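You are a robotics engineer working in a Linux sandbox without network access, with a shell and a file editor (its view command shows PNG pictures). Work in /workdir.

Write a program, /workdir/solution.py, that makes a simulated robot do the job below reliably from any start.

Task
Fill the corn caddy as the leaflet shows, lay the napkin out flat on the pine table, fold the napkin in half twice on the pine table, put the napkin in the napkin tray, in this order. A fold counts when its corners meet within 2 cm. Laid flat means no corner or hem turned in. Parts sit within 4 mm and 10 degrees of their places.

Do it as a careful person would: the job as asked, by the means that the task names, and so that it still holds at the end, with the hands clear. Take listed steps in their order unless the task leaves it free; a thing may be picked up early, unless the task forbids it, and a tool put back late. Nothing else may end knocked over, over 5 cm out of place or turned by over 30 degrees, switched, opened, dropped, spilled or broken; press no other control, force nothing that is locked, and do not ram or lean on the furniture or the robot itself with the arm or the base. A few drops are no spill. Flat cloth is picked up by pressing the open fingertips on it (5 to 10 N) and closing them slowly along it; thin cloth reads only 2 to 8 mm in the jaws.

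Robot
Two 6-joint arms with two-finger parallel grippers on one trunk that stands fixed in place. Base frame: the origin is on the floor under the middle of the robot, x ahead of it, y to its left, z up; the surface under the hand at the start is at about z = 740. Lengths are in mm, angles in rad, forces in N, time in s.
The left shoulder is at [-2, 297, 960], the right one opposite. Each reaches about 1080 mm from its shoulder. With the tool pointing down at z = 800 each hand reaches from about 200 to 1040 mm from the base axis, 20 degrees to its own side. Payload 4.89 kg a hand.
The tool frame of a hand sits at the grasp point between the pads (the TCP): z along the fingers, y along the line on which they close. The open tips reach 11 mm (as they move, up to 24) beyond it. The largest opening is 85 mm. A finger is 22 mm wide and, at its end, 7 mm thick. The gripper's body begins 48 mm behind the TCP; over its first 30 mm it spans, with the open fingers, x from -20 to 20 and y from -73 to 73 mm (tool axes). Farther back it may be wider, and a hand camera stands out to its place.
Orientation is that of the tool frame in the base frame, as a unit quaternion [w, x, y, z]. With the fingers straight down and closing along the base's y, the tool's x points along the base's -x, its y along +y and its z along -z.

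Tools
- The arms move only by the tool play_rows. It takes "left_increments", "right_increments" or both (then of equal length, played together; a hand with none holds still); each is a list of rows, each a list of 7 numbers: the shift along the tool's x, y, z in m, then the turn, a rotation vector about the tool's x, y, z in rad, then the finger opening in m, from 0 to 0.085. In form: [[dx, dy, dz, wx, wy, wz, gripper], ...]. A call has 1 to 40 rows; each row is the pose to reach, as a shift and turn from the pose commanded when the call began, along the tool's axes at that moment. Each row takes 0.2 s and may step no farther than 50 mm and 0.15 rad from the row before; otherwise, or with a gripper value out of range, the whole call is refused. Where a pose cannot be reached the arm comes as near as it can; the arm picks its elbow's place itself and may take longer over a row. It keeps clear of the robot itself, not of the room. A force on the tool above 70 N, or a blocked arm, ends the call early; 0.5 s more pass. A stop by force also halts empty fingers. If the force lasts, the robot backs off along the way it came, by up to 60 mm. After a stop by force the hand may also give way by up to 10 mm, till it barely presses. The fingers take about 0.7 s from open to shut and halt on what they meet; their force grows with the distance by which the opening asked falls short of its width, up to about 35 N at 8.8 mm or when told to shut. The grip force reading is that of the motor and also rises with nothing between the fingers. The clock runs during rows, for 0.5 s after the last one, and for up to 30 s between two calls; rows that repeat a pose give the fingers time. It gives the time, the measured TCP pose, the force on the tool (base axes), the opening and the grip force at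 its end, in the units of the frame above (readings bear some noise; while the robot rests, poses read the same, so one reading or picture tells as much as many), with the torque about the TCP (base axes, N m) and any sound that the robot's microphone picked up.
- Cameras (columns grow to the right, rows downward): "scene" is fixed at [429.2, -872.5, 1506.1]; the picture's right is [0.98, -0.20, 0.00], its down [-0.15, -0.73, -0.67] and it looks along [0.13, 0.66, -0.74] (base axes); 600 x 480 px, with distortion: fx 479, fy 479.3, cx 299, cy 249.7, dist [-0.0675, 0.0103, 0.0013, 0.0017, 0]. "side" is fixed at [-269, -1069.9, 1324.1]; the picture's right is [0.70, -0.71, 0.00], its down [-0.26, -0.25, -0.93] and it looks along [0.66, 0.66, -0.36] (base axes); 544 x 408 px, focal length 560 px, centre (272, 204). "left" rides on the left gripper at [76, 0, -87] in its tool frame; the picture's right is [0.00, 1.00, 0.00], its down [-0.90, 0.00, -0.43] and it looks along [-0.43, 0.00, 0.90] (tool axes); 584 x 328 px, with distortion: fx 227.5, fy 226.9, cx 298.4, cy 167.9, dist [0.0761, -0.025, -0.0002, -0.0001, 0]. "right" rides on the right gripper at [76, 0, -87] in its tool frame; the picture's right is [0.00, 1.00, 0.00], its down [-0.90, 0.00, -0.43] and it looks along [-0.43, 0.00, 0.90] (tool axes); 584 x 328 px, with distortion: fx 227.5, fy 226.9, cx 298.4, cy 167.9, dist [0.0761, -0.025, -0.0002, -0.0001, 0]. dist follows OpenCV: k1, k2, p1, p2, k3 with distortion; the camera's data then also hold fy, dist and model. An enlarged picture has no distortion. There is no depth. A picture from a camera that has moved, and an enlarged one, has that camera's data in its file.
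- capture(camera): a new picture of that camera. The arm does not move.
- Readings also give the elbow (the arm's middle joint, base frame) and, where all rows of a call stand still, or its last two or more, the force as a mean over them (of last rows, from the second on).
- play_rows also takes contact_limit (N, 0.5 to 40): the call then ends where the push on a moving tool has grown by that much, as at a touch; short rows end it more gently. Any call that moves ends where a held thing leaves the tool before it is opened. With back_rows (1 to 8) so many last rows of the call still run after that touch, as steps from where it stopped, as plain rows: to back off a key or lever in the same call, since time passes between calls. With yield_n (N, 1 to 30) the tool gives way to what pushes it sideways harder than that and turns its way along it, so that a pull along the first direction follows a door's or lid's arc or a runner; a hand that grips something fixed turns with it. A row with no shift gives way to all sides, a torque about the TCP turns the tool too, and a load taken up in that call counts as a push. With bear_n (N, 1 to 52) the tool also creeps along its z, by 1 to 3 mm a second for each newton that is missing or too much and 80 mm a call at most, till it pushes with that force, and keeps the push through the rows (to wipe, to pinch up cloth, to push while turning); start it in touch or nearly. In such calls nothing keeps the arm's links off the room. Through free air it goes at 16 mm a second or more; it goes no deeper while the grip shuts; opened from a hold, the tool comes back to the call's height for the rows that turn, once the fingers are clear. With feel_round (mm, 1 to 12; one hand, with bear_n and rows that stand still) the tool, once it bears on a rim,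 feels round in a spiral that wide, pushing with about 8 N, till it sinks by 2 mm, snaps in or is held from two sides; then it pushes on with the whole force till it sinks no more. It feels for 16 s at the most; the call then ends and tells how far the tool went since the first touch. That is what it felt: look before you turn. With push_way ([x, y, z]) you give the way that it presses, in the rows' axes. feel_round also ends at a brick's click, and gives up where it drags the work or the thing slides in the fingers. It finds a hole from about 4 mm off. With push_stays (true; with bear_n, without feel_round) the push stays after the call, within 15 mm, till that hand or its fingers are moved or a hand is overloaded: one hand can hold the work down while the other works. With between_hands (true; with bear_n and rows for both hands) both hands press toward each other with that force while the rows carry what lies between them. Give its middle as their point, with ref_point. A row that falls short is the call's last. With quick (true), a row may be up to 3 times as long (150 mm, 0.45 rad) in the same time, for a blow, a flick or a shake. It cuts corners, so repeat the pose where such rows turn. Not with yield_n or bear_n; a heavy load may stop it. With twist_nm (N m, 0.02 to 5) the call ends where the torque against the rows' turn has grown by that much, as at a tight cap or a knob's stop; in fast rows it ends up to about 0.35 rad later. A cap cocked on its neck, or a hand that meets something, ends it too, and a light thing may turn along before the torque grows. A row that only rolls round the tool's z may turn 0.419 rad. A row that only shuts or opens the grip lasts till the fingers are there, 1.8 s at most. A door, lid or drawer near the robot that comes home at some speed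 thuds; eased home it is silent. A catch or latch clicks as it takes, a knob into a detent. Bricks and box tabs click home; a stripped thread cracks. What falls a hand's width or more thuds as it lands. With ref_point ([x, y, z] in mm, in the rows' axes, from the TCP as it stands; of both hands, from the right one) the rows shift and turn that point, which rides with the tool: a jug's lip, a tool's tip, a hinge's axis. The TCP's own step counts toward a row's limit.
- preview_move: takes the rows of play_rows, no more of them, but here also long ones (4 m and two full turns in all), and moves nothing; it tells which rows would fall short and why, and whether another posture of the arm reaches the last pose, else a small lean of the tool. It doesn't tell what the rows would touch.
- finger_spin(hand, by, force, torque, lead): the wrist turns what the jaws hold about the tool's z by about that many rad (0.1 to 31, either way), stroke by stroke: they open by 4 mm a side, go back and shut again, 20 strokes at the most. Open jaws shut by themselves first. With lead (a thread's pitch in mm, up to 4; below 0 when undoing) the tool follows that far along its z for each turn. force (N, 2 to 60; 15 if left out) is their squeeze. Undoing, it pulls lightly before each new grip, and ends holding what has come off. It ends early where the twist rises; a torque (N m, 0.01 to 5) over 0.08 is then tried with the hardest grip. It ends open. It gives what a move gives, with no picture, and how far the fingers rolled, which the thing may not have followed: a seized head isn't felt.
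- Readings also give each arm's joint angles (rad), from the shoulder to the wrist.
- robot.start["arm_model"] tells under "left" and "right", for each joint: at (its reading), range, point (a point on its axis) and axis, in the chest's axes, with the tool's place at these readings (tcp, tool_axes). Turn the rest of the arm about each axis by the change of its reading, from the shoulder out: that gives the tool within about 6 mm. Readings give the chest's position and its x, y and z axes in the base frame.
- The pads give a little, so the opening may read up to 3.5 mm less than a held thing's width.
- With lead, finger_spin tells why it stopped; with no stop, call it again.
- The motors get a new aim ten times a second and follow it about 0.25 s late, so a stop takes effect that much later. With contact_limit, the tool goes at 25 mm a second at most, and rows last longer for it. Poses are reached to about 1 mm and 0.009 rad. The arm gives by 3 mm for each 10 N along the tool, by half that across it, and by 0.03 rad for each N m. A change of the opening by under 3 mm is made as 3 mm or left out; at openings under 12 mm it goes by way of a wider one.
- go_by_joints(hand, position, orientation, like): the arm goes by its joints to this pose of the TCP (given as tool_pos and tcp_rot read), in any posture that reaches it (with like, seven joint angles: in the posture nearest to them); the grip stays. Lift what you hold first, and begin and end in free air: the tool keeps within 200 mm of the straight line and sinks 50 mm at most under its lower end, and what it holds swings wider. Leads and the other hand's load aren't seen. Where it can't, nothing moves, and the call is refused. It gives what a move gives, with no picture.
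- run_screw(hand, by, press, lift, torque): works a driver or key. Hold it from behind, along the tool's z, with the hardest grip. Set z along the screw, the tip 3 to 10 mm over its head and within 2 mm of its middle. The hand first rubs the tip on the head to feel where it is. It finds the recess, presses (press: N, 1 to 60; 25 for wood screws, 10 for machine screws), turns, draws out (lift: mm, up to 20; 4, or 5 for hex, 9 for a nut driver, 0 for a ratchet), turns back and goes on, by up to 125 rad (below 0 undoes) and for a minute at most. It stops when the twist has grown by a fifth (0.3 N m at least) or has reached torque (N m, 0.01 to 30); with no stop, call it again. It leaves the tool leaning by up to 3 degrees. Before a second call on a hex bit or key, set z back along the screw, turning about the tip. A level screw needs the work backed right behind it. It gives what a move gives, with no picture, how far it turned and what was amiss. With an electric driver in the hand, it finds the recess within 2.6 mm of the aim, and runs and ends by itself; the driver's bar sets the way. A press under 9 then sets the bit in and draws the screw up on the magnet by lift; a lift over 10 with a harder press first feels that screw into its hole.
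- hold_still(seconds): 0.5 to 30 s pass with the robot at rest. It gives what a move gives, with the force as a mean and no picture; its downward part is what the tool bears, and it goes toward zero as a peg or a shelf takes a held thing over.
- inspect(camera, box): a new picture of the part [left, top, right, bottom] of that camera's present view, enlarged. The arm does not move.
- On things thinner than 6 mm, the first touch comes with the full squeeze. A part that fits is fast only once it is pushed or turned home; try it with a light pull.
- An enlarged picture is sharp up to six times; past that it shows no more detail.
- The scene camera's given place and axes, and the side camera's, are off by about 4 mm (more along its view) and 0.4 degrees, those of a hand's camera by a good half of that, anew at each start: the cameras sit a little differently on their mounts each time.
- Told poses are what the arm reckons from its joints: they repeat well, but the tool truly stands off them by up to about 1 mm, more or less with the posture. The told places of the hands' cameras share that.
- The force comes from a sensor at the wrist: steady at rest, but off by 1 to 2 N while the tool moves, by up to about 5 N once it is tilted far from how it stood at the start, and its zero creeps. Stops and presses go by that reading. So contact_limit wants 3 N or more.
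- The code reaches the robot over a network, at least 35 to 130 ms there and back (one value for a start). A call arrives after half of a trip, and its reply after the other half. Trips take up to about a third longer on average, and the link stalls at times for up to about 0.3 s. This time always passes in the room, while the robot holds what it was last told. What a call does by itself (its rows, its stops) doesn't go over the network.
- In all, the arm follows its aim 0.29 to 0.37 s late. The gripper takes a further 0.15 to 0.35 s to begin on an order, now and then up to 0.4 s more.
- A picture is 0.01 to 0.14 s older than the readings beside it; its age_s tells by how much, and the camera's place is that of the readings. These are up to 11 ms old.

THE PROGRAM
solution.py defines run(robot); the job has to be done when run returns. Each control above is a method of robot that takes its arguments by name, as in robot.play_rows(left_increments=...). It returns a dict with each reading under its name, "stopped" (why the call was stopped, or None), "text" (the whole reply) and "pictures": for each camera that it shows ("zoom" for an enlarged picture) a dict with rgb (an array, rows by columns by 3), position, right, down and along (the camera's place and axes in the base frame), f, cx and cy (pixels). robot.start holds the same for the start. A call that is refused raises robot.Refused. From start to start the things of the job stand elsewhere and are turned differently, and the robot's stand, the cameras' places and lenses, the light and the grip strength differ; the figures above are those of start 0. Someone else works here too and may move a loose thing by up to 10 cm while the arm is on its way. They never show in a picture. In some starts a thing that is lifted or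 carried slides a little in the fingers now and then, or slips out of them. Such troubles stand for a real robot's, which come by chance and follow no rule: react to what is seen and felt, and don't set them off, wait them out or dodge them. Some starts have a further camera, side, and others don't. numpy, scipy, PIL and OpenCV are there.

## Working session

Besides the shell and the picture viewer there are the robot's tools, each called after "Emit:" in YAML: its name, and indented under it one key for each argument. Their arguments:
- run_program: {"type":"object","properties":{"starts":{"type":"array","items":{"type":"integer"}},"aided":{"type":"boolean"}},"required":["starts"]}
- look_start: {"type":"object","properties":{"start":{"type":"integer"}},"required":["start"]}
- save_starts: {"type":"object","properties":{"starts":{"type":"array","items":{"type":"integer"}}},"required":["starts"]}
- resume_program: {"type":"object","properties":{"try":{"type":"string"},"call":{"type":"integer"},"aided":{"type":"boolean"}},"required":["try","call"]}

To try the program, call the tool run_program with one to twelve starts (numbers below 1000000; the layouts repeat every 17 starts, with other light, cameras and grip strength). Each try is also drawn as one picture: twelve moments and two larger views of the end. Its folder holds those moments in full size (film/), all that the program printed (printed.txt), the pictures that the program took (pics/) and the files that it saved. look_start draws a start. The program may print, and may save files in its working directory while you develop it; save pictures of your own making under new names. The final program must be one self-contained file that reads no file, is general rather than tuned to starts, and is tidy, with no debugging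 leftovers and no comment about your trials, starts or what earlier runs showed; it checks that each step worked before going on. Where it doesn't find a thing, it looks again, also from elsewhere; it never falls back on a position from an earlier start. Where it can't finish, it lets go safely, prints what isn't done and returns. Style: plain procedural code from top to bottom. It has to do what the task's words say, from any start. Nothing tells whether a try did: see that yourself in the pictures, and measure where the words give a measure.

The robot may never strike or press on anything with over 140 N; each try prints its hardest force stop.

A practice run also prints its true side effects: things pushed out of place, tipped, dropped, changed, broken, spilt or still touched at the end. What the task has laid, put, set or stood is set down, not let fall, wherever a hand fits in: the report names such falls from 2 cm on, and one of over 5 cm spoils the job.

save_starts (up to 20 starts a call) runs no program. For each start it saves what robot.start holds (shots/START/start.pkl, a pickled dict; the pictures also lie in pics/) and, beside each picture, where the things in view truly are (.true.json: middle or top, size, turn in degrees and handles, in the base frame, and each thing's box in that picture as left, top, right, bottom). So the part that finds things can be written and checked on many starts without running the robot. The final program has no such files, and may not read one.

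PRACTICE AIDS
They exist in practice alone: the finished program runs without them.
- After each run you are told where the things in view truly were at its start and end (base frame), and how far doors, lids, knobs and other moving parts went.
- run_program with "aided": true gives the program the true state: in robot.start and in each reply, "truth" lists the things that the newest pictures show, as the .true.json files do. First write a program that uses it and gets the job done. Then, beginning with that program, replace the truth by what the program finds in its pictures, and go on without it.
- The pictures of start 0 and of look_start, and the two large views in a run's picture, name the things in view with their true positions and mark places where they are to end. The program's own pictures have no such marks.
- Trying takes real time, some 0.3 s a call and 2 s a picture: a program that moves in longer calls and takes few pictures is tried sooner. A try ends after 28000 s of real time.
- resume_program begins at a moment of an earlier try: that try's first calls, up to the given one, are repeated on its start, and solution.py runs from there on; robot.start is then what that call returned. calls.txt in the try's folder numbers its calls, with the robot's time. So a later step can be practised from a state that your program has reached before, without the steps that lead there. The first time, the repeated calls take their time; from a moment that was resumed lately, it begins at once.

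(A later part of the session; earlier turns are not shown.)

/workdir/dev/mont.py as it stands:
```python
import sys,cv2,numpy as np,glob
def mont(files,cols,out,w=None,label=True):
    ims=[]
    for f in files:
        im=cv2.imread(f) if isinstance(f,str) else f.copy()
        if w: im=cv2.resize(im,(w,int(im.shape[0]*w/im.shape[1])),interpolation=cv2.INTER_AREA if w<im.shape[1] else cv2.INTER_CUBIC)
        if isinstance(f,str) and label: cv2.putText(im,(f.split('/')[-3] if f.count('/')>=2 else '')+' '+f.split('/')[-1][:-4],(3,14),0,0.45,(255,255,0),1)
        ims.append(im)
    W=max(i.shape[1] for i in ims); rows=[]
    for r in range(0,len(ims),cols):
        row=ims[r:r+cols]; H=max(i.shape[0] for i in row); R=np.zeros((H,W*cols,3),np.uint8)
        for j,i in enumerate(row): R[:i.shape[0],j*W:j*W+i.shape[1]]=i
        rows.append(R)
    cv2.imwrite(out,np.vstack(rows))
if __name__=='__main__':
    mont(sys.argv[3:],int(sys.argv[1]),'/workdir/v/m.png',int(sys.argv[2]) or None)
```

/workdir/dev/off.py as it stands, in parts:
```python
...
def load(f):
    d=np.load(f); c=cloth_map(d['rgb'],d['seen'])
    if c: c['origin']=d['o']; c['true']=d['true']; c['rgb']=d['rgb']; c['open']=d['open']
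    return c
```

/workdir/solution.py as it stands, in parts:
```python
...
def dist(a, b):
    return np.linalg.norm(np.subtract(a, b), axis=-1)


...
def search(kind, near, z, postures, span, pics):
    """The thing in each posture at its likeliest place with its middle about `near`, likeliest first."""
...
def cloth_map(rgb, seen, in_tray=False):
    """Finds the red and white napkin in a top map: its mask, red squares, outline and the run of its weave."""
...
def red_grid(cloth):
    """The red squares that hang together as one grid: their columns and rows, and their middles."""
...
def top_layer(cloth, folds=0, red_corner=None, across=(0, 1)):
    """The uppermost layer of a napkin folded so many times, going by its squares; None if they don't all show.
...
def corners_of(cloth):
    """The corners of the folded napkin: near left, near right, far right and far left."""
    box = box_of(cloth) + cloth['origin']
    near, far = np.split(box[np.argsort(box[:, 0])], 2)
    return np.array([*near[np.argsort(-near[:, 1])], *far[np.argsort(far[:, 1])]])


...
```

```bash
cd /workdir; python3 dev/mont.py 4 480 runs/051_start0/p07_under.jpg runs/051_start0/p08_faces.jpg runs/051_start10/p05_under.jpg runs/051_start10/p06_faces.jpg runs/051_start12/p05_under.jpg runs/051_start12/p06_faces.jpg runs/051_start8/p09_under.jpg runs/051_start8/p10_faces.jpg
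```

```text
(no output)
```

View /workdir/v/m.png

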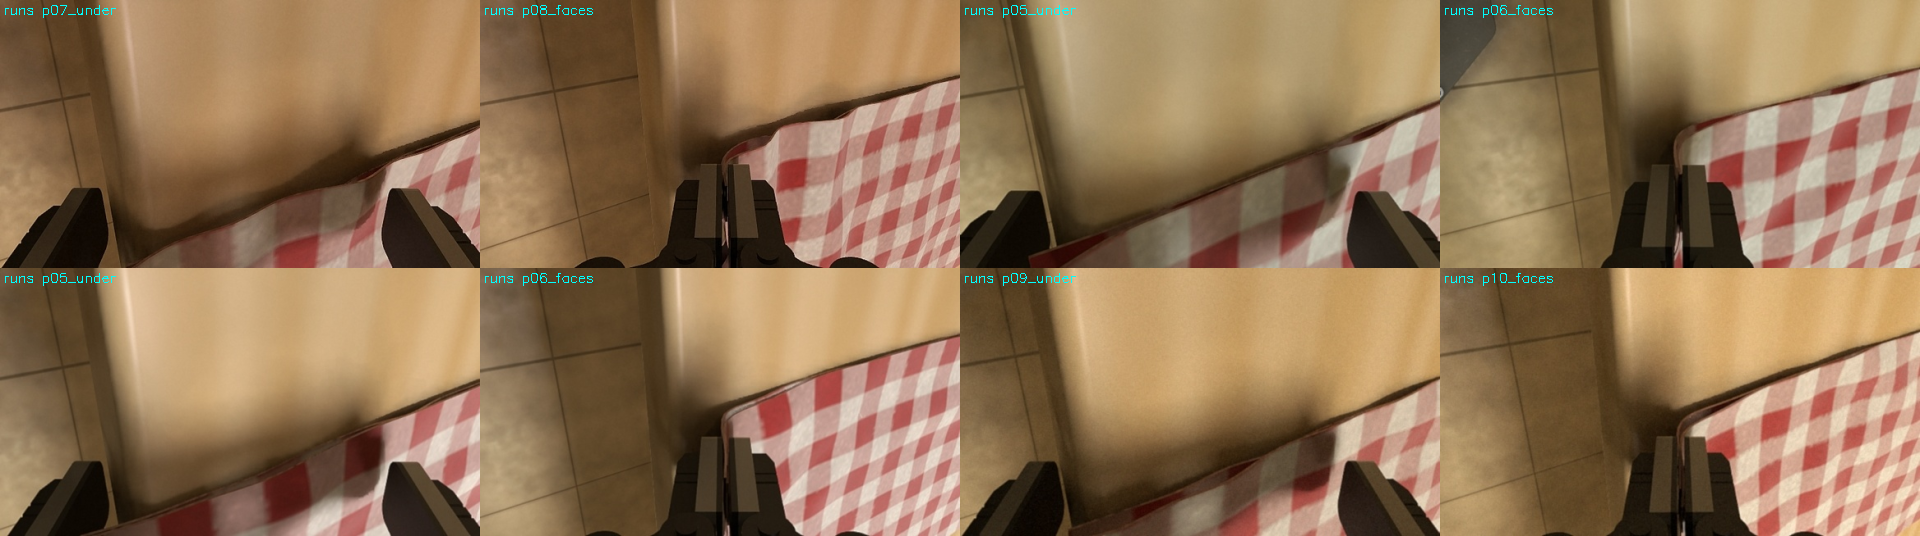

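```bash
cd /workdir; cat dev/maps.py; cat dev/mm.py; python3 dev/maps.py 051 6 320 7:10 11:9 2>&1 | tail -1
```

```text
import numpy as np,cv2,sys,glob
sys.path.insert(0,'/workdir/dev')
from mont import mont
# maps.py RUN cols W start:first[:last] ...
run=sys.argv[1]; cols=int(sys.argv[2]); W=int(sys.argv[3]); ims=[]
for a in sys.argv[4:]:
    s,*r=a.split(':'); r=[int(x) for x in r] or [1]
    for k in range(r[0],(r[1] if len(r)>1 else r[0]+cols-1)+1):
        try: d=np.load(f'runs/{run}_start{s}/map{k:02d}.npz')
        except Exception: ims.append(np.zeros((500,540,3),np.uint8)); continue
        im=np.ascontiguousarray(d['rgb'][50:550,30:570,::-1])
        im=np.uint8(np.clip(im*(200/np.percentile(im,95)),0,255))
        if np.ndim(d['true']):
            for i,q in enumerate(d['true']): cv2.circle(im,tuple((q[:2]-d['o']-(30,50)).astype(int)),6,[(255,0,0),(0,200,0),(0,0,0),(255,255,0)][i],-1)
        cv2.putText(im,f'{s}:{k} {float(d["open"]):.2f}',(5,490),0,1,(255,255,255),2); ims.append(im)
mont(ims,cols,'v/m.png',W)
import numpy as np,cv2,sys
sys.path.insert(0,'/workdir/dev')
from mont import mont
cols,W,half=map(int,sys.argv[1:4]); ims=[]
for f in sys.argv[4:]:
    if f.endswith('png'): ims.append(cv2.imread(f)); continue
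    d=np.load(f); im=np.ascontiguousarray(d['rgb'][...,::-1]); t=d['true']
    im=np.uint8(np.clip(im*(200/np.percentile(im,95)),0,255))
    g=cv2.cvtColor(im,cv2.COLOR_BGR2LAB)[...,1]; ys,xs=np.nonzero(g>np.median(g)+20); cx,cy=int(np.median(xs)),int(np.median(ys))
    k=W/(2*half); M=np.float32([[k,0,W/2-k*cx],[0,k,W/2-k*cy]]); im=cv2.warpAffine(im,M,(W,W),flags=cv2.INTER_CUBIC)
    if np.ndim(t):
        for i,p in enumerate(t): cv2.circle(im,tuple(int(v) for v in M@np.r_[p[:2]-d['o'],1]),4,[(255,0,0),(0,160,0),(0,0,0),(255,255,0)][i],-1)
    cv2.putText(im,f[5:-4].replace('start','s'),(5,W-8),0,.6,(255,255,255),2); ims.append(im)
mont(ims,cols,'v/m.png',W)
```

View /workdir/v/m.png

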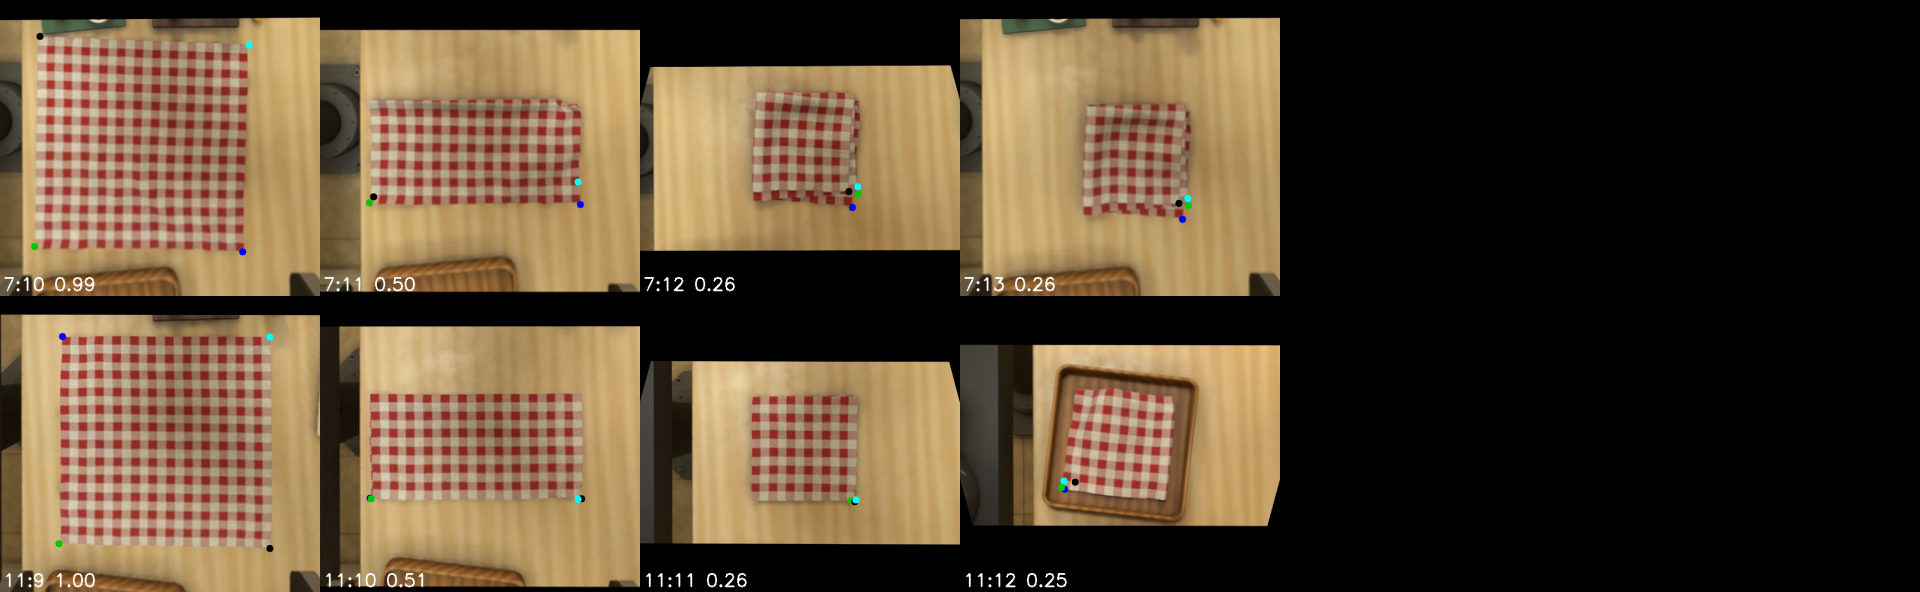

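```bash
cd /workdir; for s in 0 2 6 7 8 10 11 12 13 14 16; do echo -n "$s: "; sed -n '/FOLD1/,/FOLD2/p' runs/051_start$s/log.txt | grep -E "pinch|lifted" | cut -d' ' -f2- | tr '\n' '|'; echo; done; python3 dev/mm.py 3 620 200 runs/051_start7/map10.npz runs/051_start7/map11.npz runs/051_start11/map12.npz
```

```text
0: pinch 0 [[428,-33,765],[743,-45,765]] [2.0, 2.4]|
2: pinch 0 [[428,-91,765],[749,-93,765]] [2.4, 2.0]|
6: pinch 0 [[419,-34,765],[742,-17,764]] [3.6, 4.1]|lifted [[417,-33,791],[740,-17,789]] [2.0, 2.0]|
7: pinch 0 [[442,-63,765],[762,-55,765]] [2.0, 2.4]|
8: pinch 0 [[417,-128,765],[743,-148,765]] [2.7, 4.4]|lifted [[418,-126,789],[742,-149,789]] [2.0, 2.0]|
10: pinch 0 [[307,-96,765],[628,-77,765]] [3.7, 1.9]|lifted [[307,-94,790],[623,-79,789]] [1.9, 1.9]|
11: pinch 0 [[283,-11,765],[606,-7,765]] [1.9, 1.9]|
12: pinch 0 [[418,-101,766],[742,-88,766]] [3.2, 3.6]|lifted [[417,-99,789],[741,-88,791]] [2.2, 2.2]|
13: pinch 0 [[310,-75,765],[633,-81,765]] [2.1, 2.1]|
14: pinch 0 [[311,18,766],[637,15,765]] [2.0, 2.0]|
16: pinch 0 [[365,-60,765],[689,-49,765]] [3.6, 4.4]|lifted [[364,-60,790],[686,-48,788]] [2.0, 2.0]|
```

View /workdir/v/m.png

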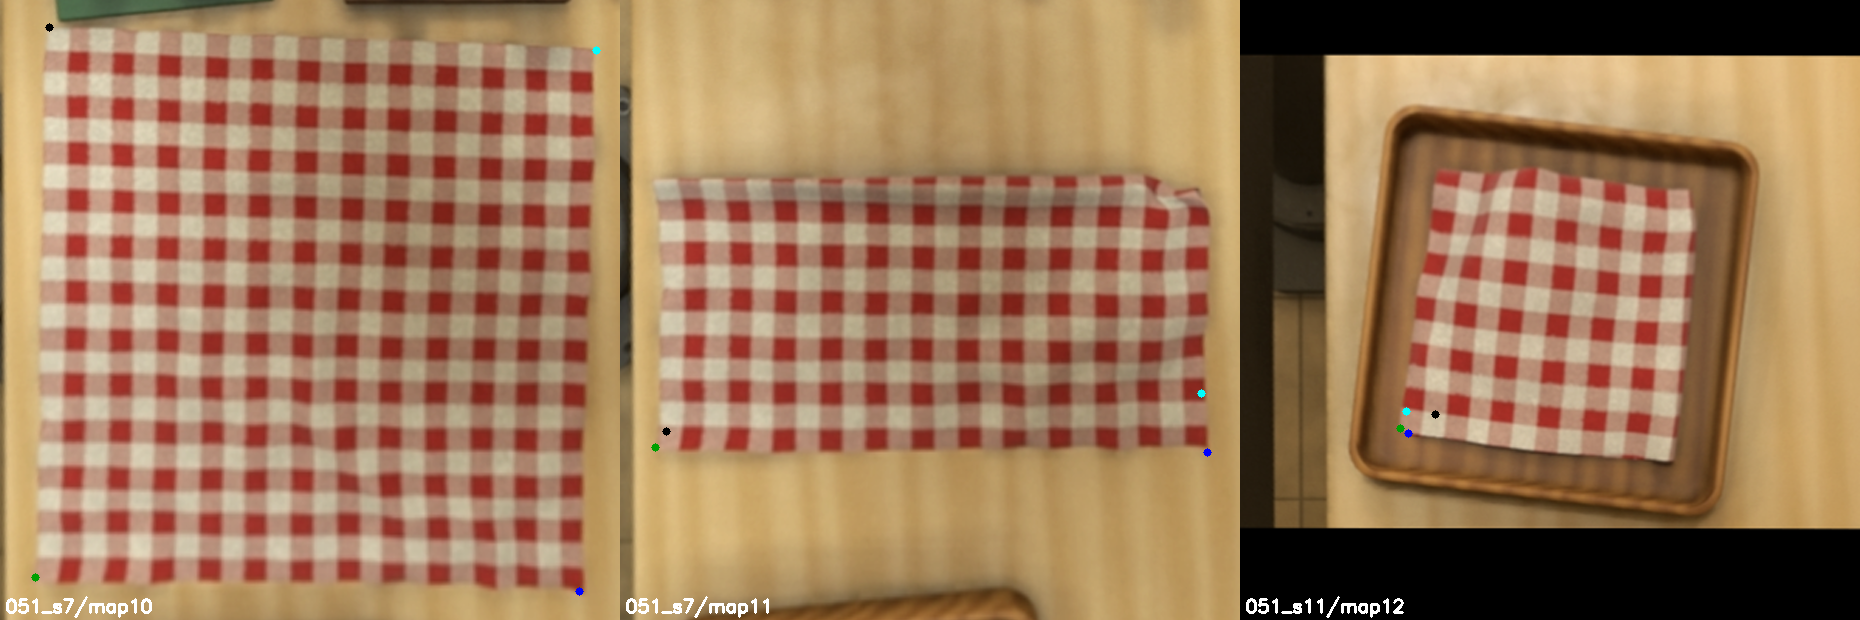

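```bash
cd /workdir; sed -n '/TRAY/,$p' runs/051_start14/log.txt | head -12 | cut -c1-260; ls runs/051_start14/film | tr '\n' ' '; grep -n "" runs/051_start14/calls.txt | sed -n '88,108p' | cut -c1-200; cat dev/kin.py
```

```text
161.2 TRAY
165.1 tray [391. 364.] met 0.42 [2.8 1.6] lane [481.  18.] width 434
176.5 under [[277,112,744],[277,-20,744]] [85.1, 85.1] [[123,-86,1],[125,-74,4],[125,-78,3],[122,-86,1]] 963
180.3 faces [[249,114,775],[249,-21,775]] [2.3, 3.2] [[151,-82,1],[152,-70,4],[153,-74,3],[150,-83,1]] 1006
180.3 way 1 150 1 -15
184.6 stopped play_rows stopped in row 16 (left hand): the arm was blocked (arm near the other arm); the commanded pose is now the measured one
184.6 LOST [[257,383,977],[264,240,978]] [2.3, 3.2]
195.8 VIEW 8=0.22   Q47 [[-14,-8,1],[27,14,1],[-6,5,1],[-6,-11,1]] real 1173
195.8 PASS (array([-0.7,  0.7]), False, True)
202.5 stopped play_rows stopped in row 6 (left hand): the held thing left the tool; the commanded pose is now the measured one
206.4 pinch 0 [[661,86,768],[539,-28,767]] [11.5, 2.0]
208.0 lifted [[660,86,790],[538,-28,791]] [10.8, 2.0]
00_0s.png 01_19s.png 02_44s.png 03_58s.png 04_84s.png 05_104s.png 06_129s.png 07_157s.png 08_185s.png 09_206s.png 10_252s.png 11_290s.png 88:88 152.4 s inspect
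89:89 156.6 s play_rows
90:90 159.3 s play_rows
91:91 161.2 s play_rows
92:92 161.3 s inspect
93:93 163.5 s play_rows
94:94 163.6 s capture
95:95 165.1 s play_rows
96:96 165.2 s inspect
97:97 167.6 s play_rows
98:98 167.8 s preview_move
99:99 172.3 s play_rows
100:100 174.2 s play_rows
101:101 176.5 s play_rows
102:102 176.6 s inspect
103:103 180.3 s play_rows
104:104 180.4 s inspect
105:105 180.6 s preview_move
106:106 180.7 s preview_move
107:107 180.8 s preview_move
108:108 180.9 s preview_move
def arm_pose(hand, q):
    m = S['model'][hand]
    R, t, pts, axes = np.eye(3), np.zeros(3), [], []
    for i in (0, 1, 3, 4, 5, 6):
        a = np.array(m['axis'][i]); a = a / np.linalg.norm(a); p = np.array(m['point'][i])
        pts.append(R @ p + t); axes.append(R @ a)
        Ri = cv2.Rodrigues(a * (q[i] - m['at'][i]))[0]
        t = t + R @ (p - Ri @ p); R = R @ Ri
    c = S['chest']
    return R @ np.array(m['tcp']) + t + c, R @ np.array(m['tool_axes']).T, np.array(pts) + c, np.array(axes)
def solve(hand, q, p, R, n=12):
    q = np.array(q, float)
    for _ in range(n):
        pc, Rc, pts, axes = arm_pose(hand, q)
        e = np.r_[(p - pc) / 300, cv2.Rodrigues(R @ Rc.T)[0].ravel()]
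        if np.abs(e).max() < 2e-3: return q, True
        J = np.vstack([np.cross(axes, pc - pts).T / 300, axes.T])
        dq = J.T @ np.linalg.solve(J @ J.T + 1e-4 * np.eye(6), e)
        q[[0, 1, 3, 4, 5, 6]] += dq * min(1, 0.4 / np.abs(dq).max())
    return q, False
def follow(hand, q, way):
    p0, R0, _, _ = arm_pose(hand, q); out=[]
    for p, R in way:
        p=np.array(p,float)
        w = Rot.from_matrix(R0.T @ R).as_rotvec(); n = max(1, int(np.linalg.norm(w) / .15), int(np.linalg.norm(p - p0) / 50)); ok=True; mx=0
        for i in range(1, n + 1):
            q2, o = solve(hand, q, p0 + (p - p0) * i / n, R0 @ Rot.from_rotvec(w * i / n).as_matrix()); ok&=o; mx=max(mx,np.abs(q2-q).max()); q=q2
        out.append((q.copy(),ok,mx)); p0,R0=p,R
    return out
```

View /workdir/runs/051_start14/film/08_185s.png

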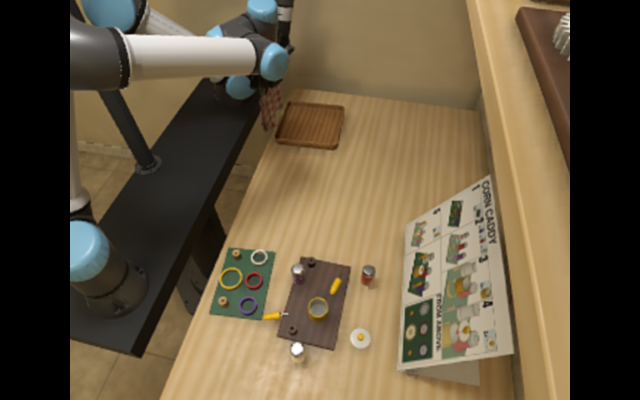

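```bash
cd /workdir; cat > dev/t10.py <<'E'
import re,glob,numpy as np
exec(open('/workdir/solution.py').read())
def log(*a): pass
np.set_printoptions(suppress=True,linewidth=200)
for s in (0,2,6,7,8,10,11,12,13,14,16):
    t=open(f'runs/051_start{s}/log.txt').read()
    k=int(re.search(r'FOLD1.*?VIEW (\d+)=',t,re.S).group(1)); E=float(re.search(r'lane \[ ?(\d+)',t).group(1))-230
    d=np.load(f'runs/051_start{s}/map{k:02d}.npz'); c=cloth_map(d['rgb'],d['seen']); c['origin']=d['o']
    d0=np.load(f'runs/051_start{s}/map{k-1:02d}.npz'); c0=cloth_map(d0['rgb'],d0['seen']); c0['origin']=d0['o']
    h=top_layer(c,1,top_layer(c0)['red_corner']); box=corners_of(c); T=d['true'][:,:2]; T=T[np.argsort(T[:,0])]
    near,far=T[:2].mean(0),T[2:].mean(0)
    print(s,'E',E,'box',(box[0]-near).round(),(box[3]-far).round(),'rim',(h['rim'][0,-1]-near).round(),(h['rim'][3,-1]-far).round(),'w',dist(box[0],box[1]).round(),dist(box[2],box[3]).round(),'fold',h['excess'][2,::2].round().astype(int))
    g=red_grid(c)
E
python3 dev/t10.py
```

```text
0 E 353.0 box [-2.  5.] [-1.  1.] rim [-3.  3.] [-4.  0.] w 179.0 176.0 fold [-1  1  1  1  1  1 -1 -1  1 -1 -1  1 -3]
2 E 354.0 box [1. 2.] [2. 2.] rim [-0.  3.] [-3.  2.] w 177.0 176.0 fold [-2  1 -1  1 -1  1 -1 -1 -1 -1 -1  1 -3]
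6 E 353.0 box [-1.  3.] [-1.  4.] rim [3. 2.] [-1.  1.] w 173.0 176.0 fold [-1  1 -1  1  1  1 -1  1  2  1  1  1 -3]
7 E 403.0 box [-1.  8.] [-2. 14.] rim [-2.  4.] [-3. 10.] w 176.0 175.0 fold [ -3  -1   1   1   1   4   4   6   6   7   8   2 -11]
8 E 353.0 box [-4.  4.] [1. 3.] rim [-4.  1.] [-4.  2.] w 177.0 175.0 fold [-2 -1 -1 -1 -1  2  1  1  1 -1 -1 -2 -4]
10 E 253.0 box [-1.  0.] [-2.  3.] rim [ 3. -2.] [-1. -0.] w 173.0 177.0 fold [-3 -1 -1  1  1  1 -1  1 -1  1  1 -1 -4]
11 E 204.0 box [1. 2.] [ 3. -2.] rim [ 4. -2.] [ 5. -2.] w 178.0 175.0 fold [-2 -1 -1 -2 -1 -1  1 -1 -1  1 -1  1 -3]
12 E 353.0 box [3. 0.] [1. 4.] rim [ 3. -2.] [3. 3.] w 175.0 178.0 fold [-4  1  1  1  1  1  1  1  2  2  1  1 -1]
13 E 254.0 box [-1.  4.] [-2.  1.] rim [-0.  1.] [-3. -0.] w 176.0 176.0 fold [-1 -1 -1  1 -1 -1 -1 -1 -1 -1 -1  1 -4]
14 E 251.0 box [-2.  1.] [-3. -0.] rim [ 0. -2.] [-4. -1.] w 178.0 175.0 fold [-2 -1 -1 -1 -1 -1 -1 -1  1 -1  1 -1 -4]
16 E 304.0 box [1. 2.] [-1.  2.] rim [ 2. -0.] [-6. -1.] w 175.0 174.0 fold [-2  1  1 -1 -1  4 -1 -2  1 -1  1 -1 -3]
```

```bash
cd /workdir; cat src/40_caddy.py; cat dev/c3.py; sed -n 1,12p dev/c1.py
```

```text
# ---------------------------------------------------------------- filling the caddy

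# For each part: its width, the height on it that the fingertips reach down to when it stands, and where it is held lying.
HOLDS = {'salt': (34, 40, 45), 'chili': (34, 40, 45), 'lavender': (34, 40, 45), 'cup': (50, 19, 30), 'lid': (15, 13.5, 19),
         'holder': (17.7, 34, 42)}


def turn_onto(a, b):
    return Rotation.align_vectors([b], [a])[0].as_matrix()


def grips(item):
    """The ways to take a part, as (drawback, what can be done with it then, TCP, tool axes, its width in the jaws)."""
    across, tips, hold = HOLDS[item['kind']]
    axis, tip = item['R'][:, 2], reach_of_tips(across)
    if axis[2] > 0.75:
        seats = [seat_of(k)['p'] for k in range(len(SEATS)) if SEATS[k][0] == item['kind']]
        lean = 0 if all(reachable(p + (tips + tip - 10) * UP, down(0)) for p in seats) else -20
        for yaw in range(-120, 121, 15):
            R = turn_onto(UP, axis) @ down(yaw, lean)
            for higher in (0, 9) if across > 20 else (0,):
                yield abs(yaw) / 200 + higher / 6, 'seat', placed(item, (0, 0, tips + higher - lean / 5)) - tip * R[:, 2], R, across
        return
    way, rise = heading(axis), np.degrees(np.arcsin(axis[2]))
    R = down(way, rise - 45)
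    if abs(way) <= 110 and rise > -12:
        for depth in (14, 10, 7, 5):
            yield (7 - min(depth, 7), 'erect', placed(item, (0, 0, hold)) - R @ (-11, 0, tip) - depth * UP, R, across)
    length = 2 * SHAPES[item['kind']]['middle'][2]
    for depth in (11, 6.5, 3, -4):
        for turn in (0, 180, 15, -15, 195, 165):
            R = down(wrap(way + turn))
            for along in (-6, 3, -14):
                for aside in (0, 3, -3):
                    yield (4 + max(6.5 - depth, 0) + abs(wrap(turn, 180)) / 10 + abs(along + 6) / 15 + abs(aside) / 3, 'move',
                           placed(item, (0, 0, hold + along)) + (tip - depth) * UP + aside * R[:, 1], R, across)
        for turn in (90, -90):
            R = down(wrap(way + turn))
            for aside in (0, 4, -4, 7, -7):
                yield (7 + 2 * max(6.5 - depth, 0) + abs(aside) / 4, 'move',
                       middle(item) + (reach_of_tips(length) - depth) * UP + aside * R[:, 0], R, length)


def best_grip(item):
    ground = relief(item['p'], item)
    best = None
    for drawback, purpose, p, R, across in sorted(grips(item), key=lambda grip: grip[0]):
        if best and drawback >= best['cost']:
            break
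        for spare in (14, 8):
            failed = sum(dist(p, q) < 5 and abs(R[:, 1] @ Q[:, 1]) > 0.98 for q, Q in state['failed'])
            cost = drawback + (14 - spare) / 6 + crowding(ground, p, R, across + spare) + 3 * failed
            if (best is None or cost < best['cost']) and reachable(p, R):
                best = {'cost': cost, 'purpose': purpose, 'p': p, 'R': R, 'width': across, 'opening': across + spare}
    return best


def note(old, new):
    state['loose'] = [item for item in state['loose'] if item is not old] + ([new] if new else [])
    return new


def examine(item, yaw):
    """Takes two close looks at a part, the last along `yaw`, and gives its exact pose, or None if it is not there."""
    pics, others = [], known_things(item)
    for view in (yaw - 75 * np.sign(yaw + 0.1), yaw):
        aim_at(middle(item), view, 105, 240)
        pics.append(photo(surround([item], 14)))
    found = rated(fit(item, pics, LOOSE, (6, 3, 1.5), others), pics, others)
    if found['met'] < 0.55 or not believable(found, others):
        for other in others:
            account_for(other, pics)
        found = find_part(item['kind'], pics, middle(item), 36, others, [found])
    met = found and min(fit(found, [pic], FLAT, (1.5,), others)['met'] for pic in pics)
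    log('examine', item['kind'], found and 'met %.2f %.2f mark %.2f sunk %.2f moved %.1f ' % (found['met'], met, found['mark'], found['sunk'], dist(middle(found), middle(item))) + dev_error(found))  #dev
    return note(item, found if found and met > 0.33 and dist(middle(found), middle(item)) < 25 else None)


def sits(item, k):
    off = item['p'] - seat_of(k)['p']
    log('sits', k, off.round(1), 'tilt %.1f' % np.degrees(np.arccos(min(item['R'][2, 2], 1))))  #dev
    return dist(off[:2], 0) < 3.2 and abs(off[2]) < 3 and item['R'][2, 2] > np.cos(np.radians(8))


def lower(p, force, step=5):
    """Takes the right hand straight to `p` until it meets something, and tells how far short it stopped."""
    glide([{'right': (p,)}], step=step, contact_limit=force)
    return pose('right')[0][2] - p[2]


def in_world(held):
    p, R = pose('right')
    return thing(held['kind'], p + R @ held['p'], R @ held['R'])


def in_tool(item):
    p, R = pose('right')
    return thing(item['kind'], R.T @ (item['p'] - p), R.T @ item['R'])


def gripping(across):
    return across - 6 < width('right') < across + 5


def let_go():
    """Opens the right hand a little, draws it back and raises it."""
    p, R = pose('right')
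    glide([{'right': (None, None, min(width('right') + 12, 85)), 'rows': 2}, {'right': ()}, {'right': ()},
           {'right': (p - 28 * R[:, 2] + 8 * UP,), 'rows': 2}, {'right': (at_height(p - 28 * R[:, 2], max(CRUISE, p[2] + 36)),)}])


def pick(item, grip):
    """Takes the part and lifts it. Gives its pose in the tool frame, or None."""
    p, R = grip['p'], grip['R']
    hurry(route(p, R, grip['opening']))
    glide([{'right': (at_height(p, min(p[2] + 55, CRUISE)),)}])
    short = lower(p, 5)
    if short > 3.5:
        log('BLOCKED', short)  #dev
        state['failed'].append((p, R))
        glide([{'right': (at_height(p, CRUISE),)}])
        return None
    if short > 0.8:
        glide([{'right': (pose('right')[0] + 0.8 * UP,)}])
    glide([{'right': (None, None, max(grip['width'] - 14, 0)), 'rows': 3}, {'right': ()}])
    held = in_tool(item)
    if grip['width'] == HOLDS[item['kind']][0]:
        held['R'] = turn_onto(held['R'][:, 2], held['R'][:, 2] * (1, 0, 1)) @ held['R']
        held['p'][1] = 0
    log('shut', width('right'), state['now']['right_gripper_force'], 'short %.1f' % short)  #dev
    lift = [{'right': (pose('right')[0] + 15 * UP,), 'rows': 2}, {'right': (at_height(p, CRUISE),)}]
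    if gripping(grip['width']) and glide(lift, carrying=True) and gripping(grip['width']):
        return held
    state['failed'].append((p, R))
    let_go()
    return None


def see_held(held, pic, others=()):
    """Measures where the part sits in the fingers, also after it has slid. Gives None if it cannot be made out."""
    R, play = pic['tool'][1], (3, 0.7, 3, 1, 2.5, 1)
    item = in_world(held)
    found = fit(item, [pic], play, (4, 2, 1.5), others, R)
    if found['met'] < 0.62:
        slid = [nudged(item, np.array([x, 0, z, 0, turn, 0]), pic['tool'][0] + 14 * R[:, 2], R)
                for x in (-8, 0, 8) for z in (-8, 0, 8, 16) for turn in (-0.6, -0.3, 0, 0.3, 0.6)]
        slid = sorted(slid, key=lambda start: -fit(start, [pic], play, (6,), others, R)['met'])[:6]
        found = max([found] + [fit(start, [pic], np.multiply(play, 2), (6, 4, 3, 1.5), others, R) for start in slid], key=lambda f: f['met'])
    if dist(found['p'], item['p']) > 3:
        found = fit(found, [pic], np.multiply(play, 3), (4, 3, 2, 1.5), others, R)
    new = in_tool(found)
    log('held met %.2f' % found['met'], (new['p'] - held['p']).round(1), 'turn %.1f' % np.degrees(np.arcsin(np.cross(held['R'][:, 2], new['R'][:, 2])[1])), dev_error(found))  #dev
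    return new if found['met'] > 0.42 else None


def look_at_held(held, others=()):
    return see_held(held, photo(surround([in_world(held)], 14)), others)


def upright_with(held, yaw):
    """The tool's axes that stand the held part upright."""
    return turn_onto(down(yaw) @ held['R'][:, 2], UP) @ down(yaw)


def free_place(held, grip, old):
    """A clear spot on the table near the caddy to stand or lay the held part on: the TCP, the tool's axes and the part."""
    ground = relief(state['caddy']['p'] + (100, 0, 0), old, 520)
    room = cv2.distanceTransform(np.uint8(ground[0][0] < TABLE + 3), cv2.DIST_L2, 5)
    spots = ground[1] + np.dstack(np.meshgrid(np.arange(100, 940, 20), np.arange(100, 940, 20))).reshape(-1, 2)
    spots = spots[(spots[:, 0] > state['edge'] + 91) & (dist(spots, ARM_AXIS['right']) > 310)]
    lack = np.clip(80 - sample(room, spots - ground[1]), 0, None)
    if grip['purpose'] == 'move':
        turn = heading(down(0) @ held['R'][:, 2])
        options = [down(wrap(way - turn)) for way in (0, 40, -40, 75, -75)]
        options = [turn_onto(R @ held['R'][:, 2], R @ held['R'][:, 2] * (1, 1, 0)) @ R for R in options]
    else:
        options = [upright_with(held, yaw) for yaw in (90, -90, 60, -60, 120, -120)]
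    best = None
    for spot in spots[np.argsort(8 * lack + dist(spots, state['caddy']['p'][:2]))[:60]]:
        for R in options:
            item = resting(held['kind'], R @ held['R'], at_height(spot, TABLE))
            p = item['p'] - R @ held['p']
            cost = crowding(ground, p + 12 * UP, R, grip['opening'] + 10)
            if (best is None or cost < best[0]) and reachable(p - 4 * UP, R):
                best = cost, p, R, item
        if best and best[0] == 0:
            break
    return best[1:]


def put_down(held, grip, old):
    """Stands or lays the held part on a clear spot, and gives where it is then."""
    p, R, item = free_place(held, grip, old)
    if not glide(route(p, R), carrying=True):
        let_go()
        return None
    if grip['purpose'] != 'move':
        held = look_at_held(held) or held
        R = upright_with(held, yaw_of(R))
        item = resting(held['kind'], R @ held['R'], at_height(middle(item), TABLE))
        p = item['p'] - R @ held['p']
    carried = glide([{'right': (p + 24 * UP, R)}], carrying=True)
    if carried:
        lower(p - 4 * UP, 4)
        log('put down short %.1f' % (pose('right')[0][2] - p[2]))  #dev
    let_go()
    return item if carried else None


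def seat_pose(held, k, yaw):
    R = upright_with(held, yaw)
    return seat_of(k)['p'] - R @ held['p'], R


def see_caddy(pic, others):
    caddy = fit(state['caddy'], [pic], (3, 3, 0.5, 0.1, 0.1, 1.5), (5, 2, 1.5), others)
    log('caddy met %.2f' % caddy['met'], (caddy['p'] - state['caddy']['p']).round(1))  #dev
    if caddy['met'] < 0.42:
        return False
    state['caddy'] = thing('caddy', caddy['p'], turned(UP, heading(caddy['R'][:, 0])))
    return True


def seat(held, k, grip, old):
    """Sets the held part into its place on the caddy. Gives where it is then, or None if that is not known."""
    depth = SEATS[k][2] - SEATS[k][1][2]
    for aside in (0, 0, 1.5, -1.5, 3, -3):
        ground = relief(state['caddy']['p'], old)
        wished = 0 if held['R'][2, 2] < -0.85 else np.sign(SEATS[k][1][0]) * 90
        poses = {yaw: seat_pose(held, k, yaw) for yaw in range(-130, 131, 10)}
        yaws = sorted(poses, key=lambda yaw: abs(yaw - wished) / 100 + crowding(ground, *poses[yaw], grip['width'] + 12))
        yaw = next((yaw for yaw in yaws if reachable(poses[yaw][0] - 3 * UP, poses[yaw][1])), yaws[0])
        if not (glide(route(*poses[yaw]), carrying=True) and gripping(grip['width'])):
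            break
        others = known_things(old)[1:]
        pic = photo()
        if not see_caddy(pic, [in_world(held)] + others):
            state['caddy'] = find_base('caddy', [pic], state['caddy']['p'], 200) or state['caddy']
            continue
        held = look_at_held(held) or held
        p, R = seat_pose(held, k, yaw)
        if not glide([{'right': (p + (depth + 12) * UP, R)}, {'right': ()}], carrying=True):
            break
        pic = photo(surround([in_world(held), {**in_world(held), 'p': seat_of(k)['p']}], 20))
        again = see_held(held, pic) or held
        held = again if dist(again['p'], held['p']) > 2.5 else held
        if not see_caddy(pic, [in_world(held)] + others):
            continue
        p, R = seat_pose(held, k, yaw)
        p = p + aside * at_height(towards(yaw), 0)
        if not glide([{'right': (p + (depth + 3) * UP, R)}, {'right': ()}], carrying=True):
            break
        short = lower(p + (depth - 5) * UP, 5, 2) + depth - 5
        if short < depth - 3.5:
            short = lower(p - 1.5 * UP, 7, 4) - 1.5
        log('seat', k, 'yaw', yaw, 'short %.1f' % short, state['now']['right_force'])  #dev
        if not gripping(grip['width']):
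            break
        if short < min(depth - 3.5, 9):
            held = look_at_held(held, known_things(old)) or held
            item = in_world(held)
            off = item['p'] - seat_of(k)['p']
            if dist(off[:2], 0) < 6 and off[2] < 3.5 and item['R'][2, 2] > np.cos(np.radians(12)):
                let_go()
                return seat_of(k)
    if not gripping(grip['width']):
        let_go()
        return None
    return put_down(held, grip, old)


def handle(item, k):
    """Moves a part one step on towards its seat: onto a clear spot, upright, or into the seat. Gives where it is then."""
    grip = best_grip(item)
    log('grip', item['kind'], grip and (grip['purpose'], round(grip['cost'], 1), round(yaw_of(grip['R'])), grip['opening']))  #dev
    held = grip and pick(item, grip)
    if not held:
        return item
    if grip['purpose'] == 'seat' or (grip['purpose'] == 'erect' and item['kind'] == 'holder'):
        return note(item, seat(held, k, grip, item))
    return note(item, put_down(held, grip, item))


def fill_one(seats):
    """Brings the part that is easiest to take into one of these seats, and tells whether it is seen to sit there."""
    item, misses = None, 0
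    for attempt in range(14):
        if item is None:
            choices = [(best_grip(part), k, part) for k in seats for part in state['loose'] if part['kind'] == SEATS[k][0]]
            choices = [(grip['cost'], k, part) for grip, k, part in choices if grip]
            if not choices:
                survey([(0, 0), (0, -170), (0, 170), (-110, 0), (90, 0)][misses % 5])
                misses += 1
                continue
            _, k, item = min(choices, key=lambda choice: choice[0])
        grip = best_grip(item)
        at_seat = dist(item['p'], seat_of(k)['p']) < 5
        item = examine(item, 75 * np.sign(SEATS[k][1][0] + 1) if at_seat or not grip else np.clip(yaw_of(grip['R']), -110, 110))
        if item and sits(item, k):
            note(item, None)
            state['seated'].append(k)
            return True
        item = item and handle(item, k)
        if item is None:
            survey()
    return False


def check_seats():
    """Looks at the caddy from two sides and keeps only those parts on the list that are seen in their seats."""
    pics = []
    for yaw in (90, -90):
        aim_at(state['caddy']['p'], yaw, 150, 300, 5)
        pics.append(photo(surround([state['caddy'], *map(seat_of, state['seated'])], 25)))
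    state['caddy'] = find_base('caddy', pics, state['caddy']['p'], 200) or state['caddy']
    things, seen = known_things(), []
    for k in state['seated']:
        others = [other for other in things if other['kind'] == 'caddy' or dist(other['p'], seat_of(k)['p']) > 1]
        item = rated(fit(seat_of(k), pics, (2, 2, 1, 3, 3, 3), (4, 2), others), pics, others)
        log('check', k, 'met %.2f mark %.2f' % (item['met'], item['mark']))  #dev
        if believable(item, others) and sits(item, k):
            seen.append(k)
    state['seated'] = [k for k in state['seated'] if k in seen or (SEATS[k][0] == 'cup' and k + 1 in seen)]
    return len(state['seated']) == len(SEATS)


def fill_caddy():
    """Fills the caddy in the leaflet's order, and tells whether every part is in its place."""
    state.update(seated=[], loose=[], board=[], failed=[])
    if not any(find_caddy() and calibrate() for attempt in range(4)):
        return False
    for attempt in range(3):
        survey()
        for step in ((0, 1, 2), (3,), (4,), (5, 6)):
            while any(k not in state['seated'] for k in step):
                if not fill_one([k for k in step if k not in state['seated']]):
                    return False
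        if check_seats():
            return True
    return False
def run(robot):
    begin(robot)
    hurry([{'left':([420,430,1080],down(-20),85)}])
    travel(np.array([450,-380,892.]),down(0),50)
    first=True
    for P in ((284,-329,786),(323,-411,786),(270,-400,786),(284,-329,810)):
        for tilt in (0,-15,-30):
            out=''
            for yaw in range(-135,136,45):
                R=turned([0,1,0],-tilt)@down(yaw); p=np.array(P,float)
                r=act('preview_move',**increments(track_of([{'right':(at_height(p,892),R)},{'right':(p,)}],4000,7)))
                if first and 'short' in r['text']: log({k:v for k,v in r.items() if k!='pictures'}); first=False
                out+=' %d:%s'%(yaw,str(r.get('right hand would fall short'))[:46])
            log(P,tilt,out)
import pickle
def cam_pose(at, R):
    return np.array(at, float) - R @ np.array([76, 0, -87.])
def zoom_on(points, camera='right'):
    p, R = pose(camera); pic = dict(state['robot'].start['pictures'][camera])
    pic.update(position=p + R @ [76, 0, -87.], right=R @ [0, 1, 0.], down=R @ [-.9026, 0, -.4305], along=R @ [-.4305, 0, .9026]); pic['dist'] = [0] * 5
    px = project(pic, points); c = (px.min(0) + px.max(0)) / 2; w = max(np.ptp(px[:, 0]), np.ptp(px[:, 1]) * 584 / 328, 98)
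    h = w * 328 / 584
    c = np.clip(c, [min(w / 2, 292), min(h / 2, 164)], [max(584 - w / 2, 292), max(328 - h / 2, 164)])
    return enlarge(camera, [max(c[0] - w / 2, 0), max(c[1] - h / 2, 0), min(c[0] + w / 2, 584), min(c[1] + h / 2, 328)])
def cube(c, r):
    return np.array(c) + np.array([[i, j, k] for i in (-1, 1) for j in (-1, 1) for k in (-1, 1)]) * r
```

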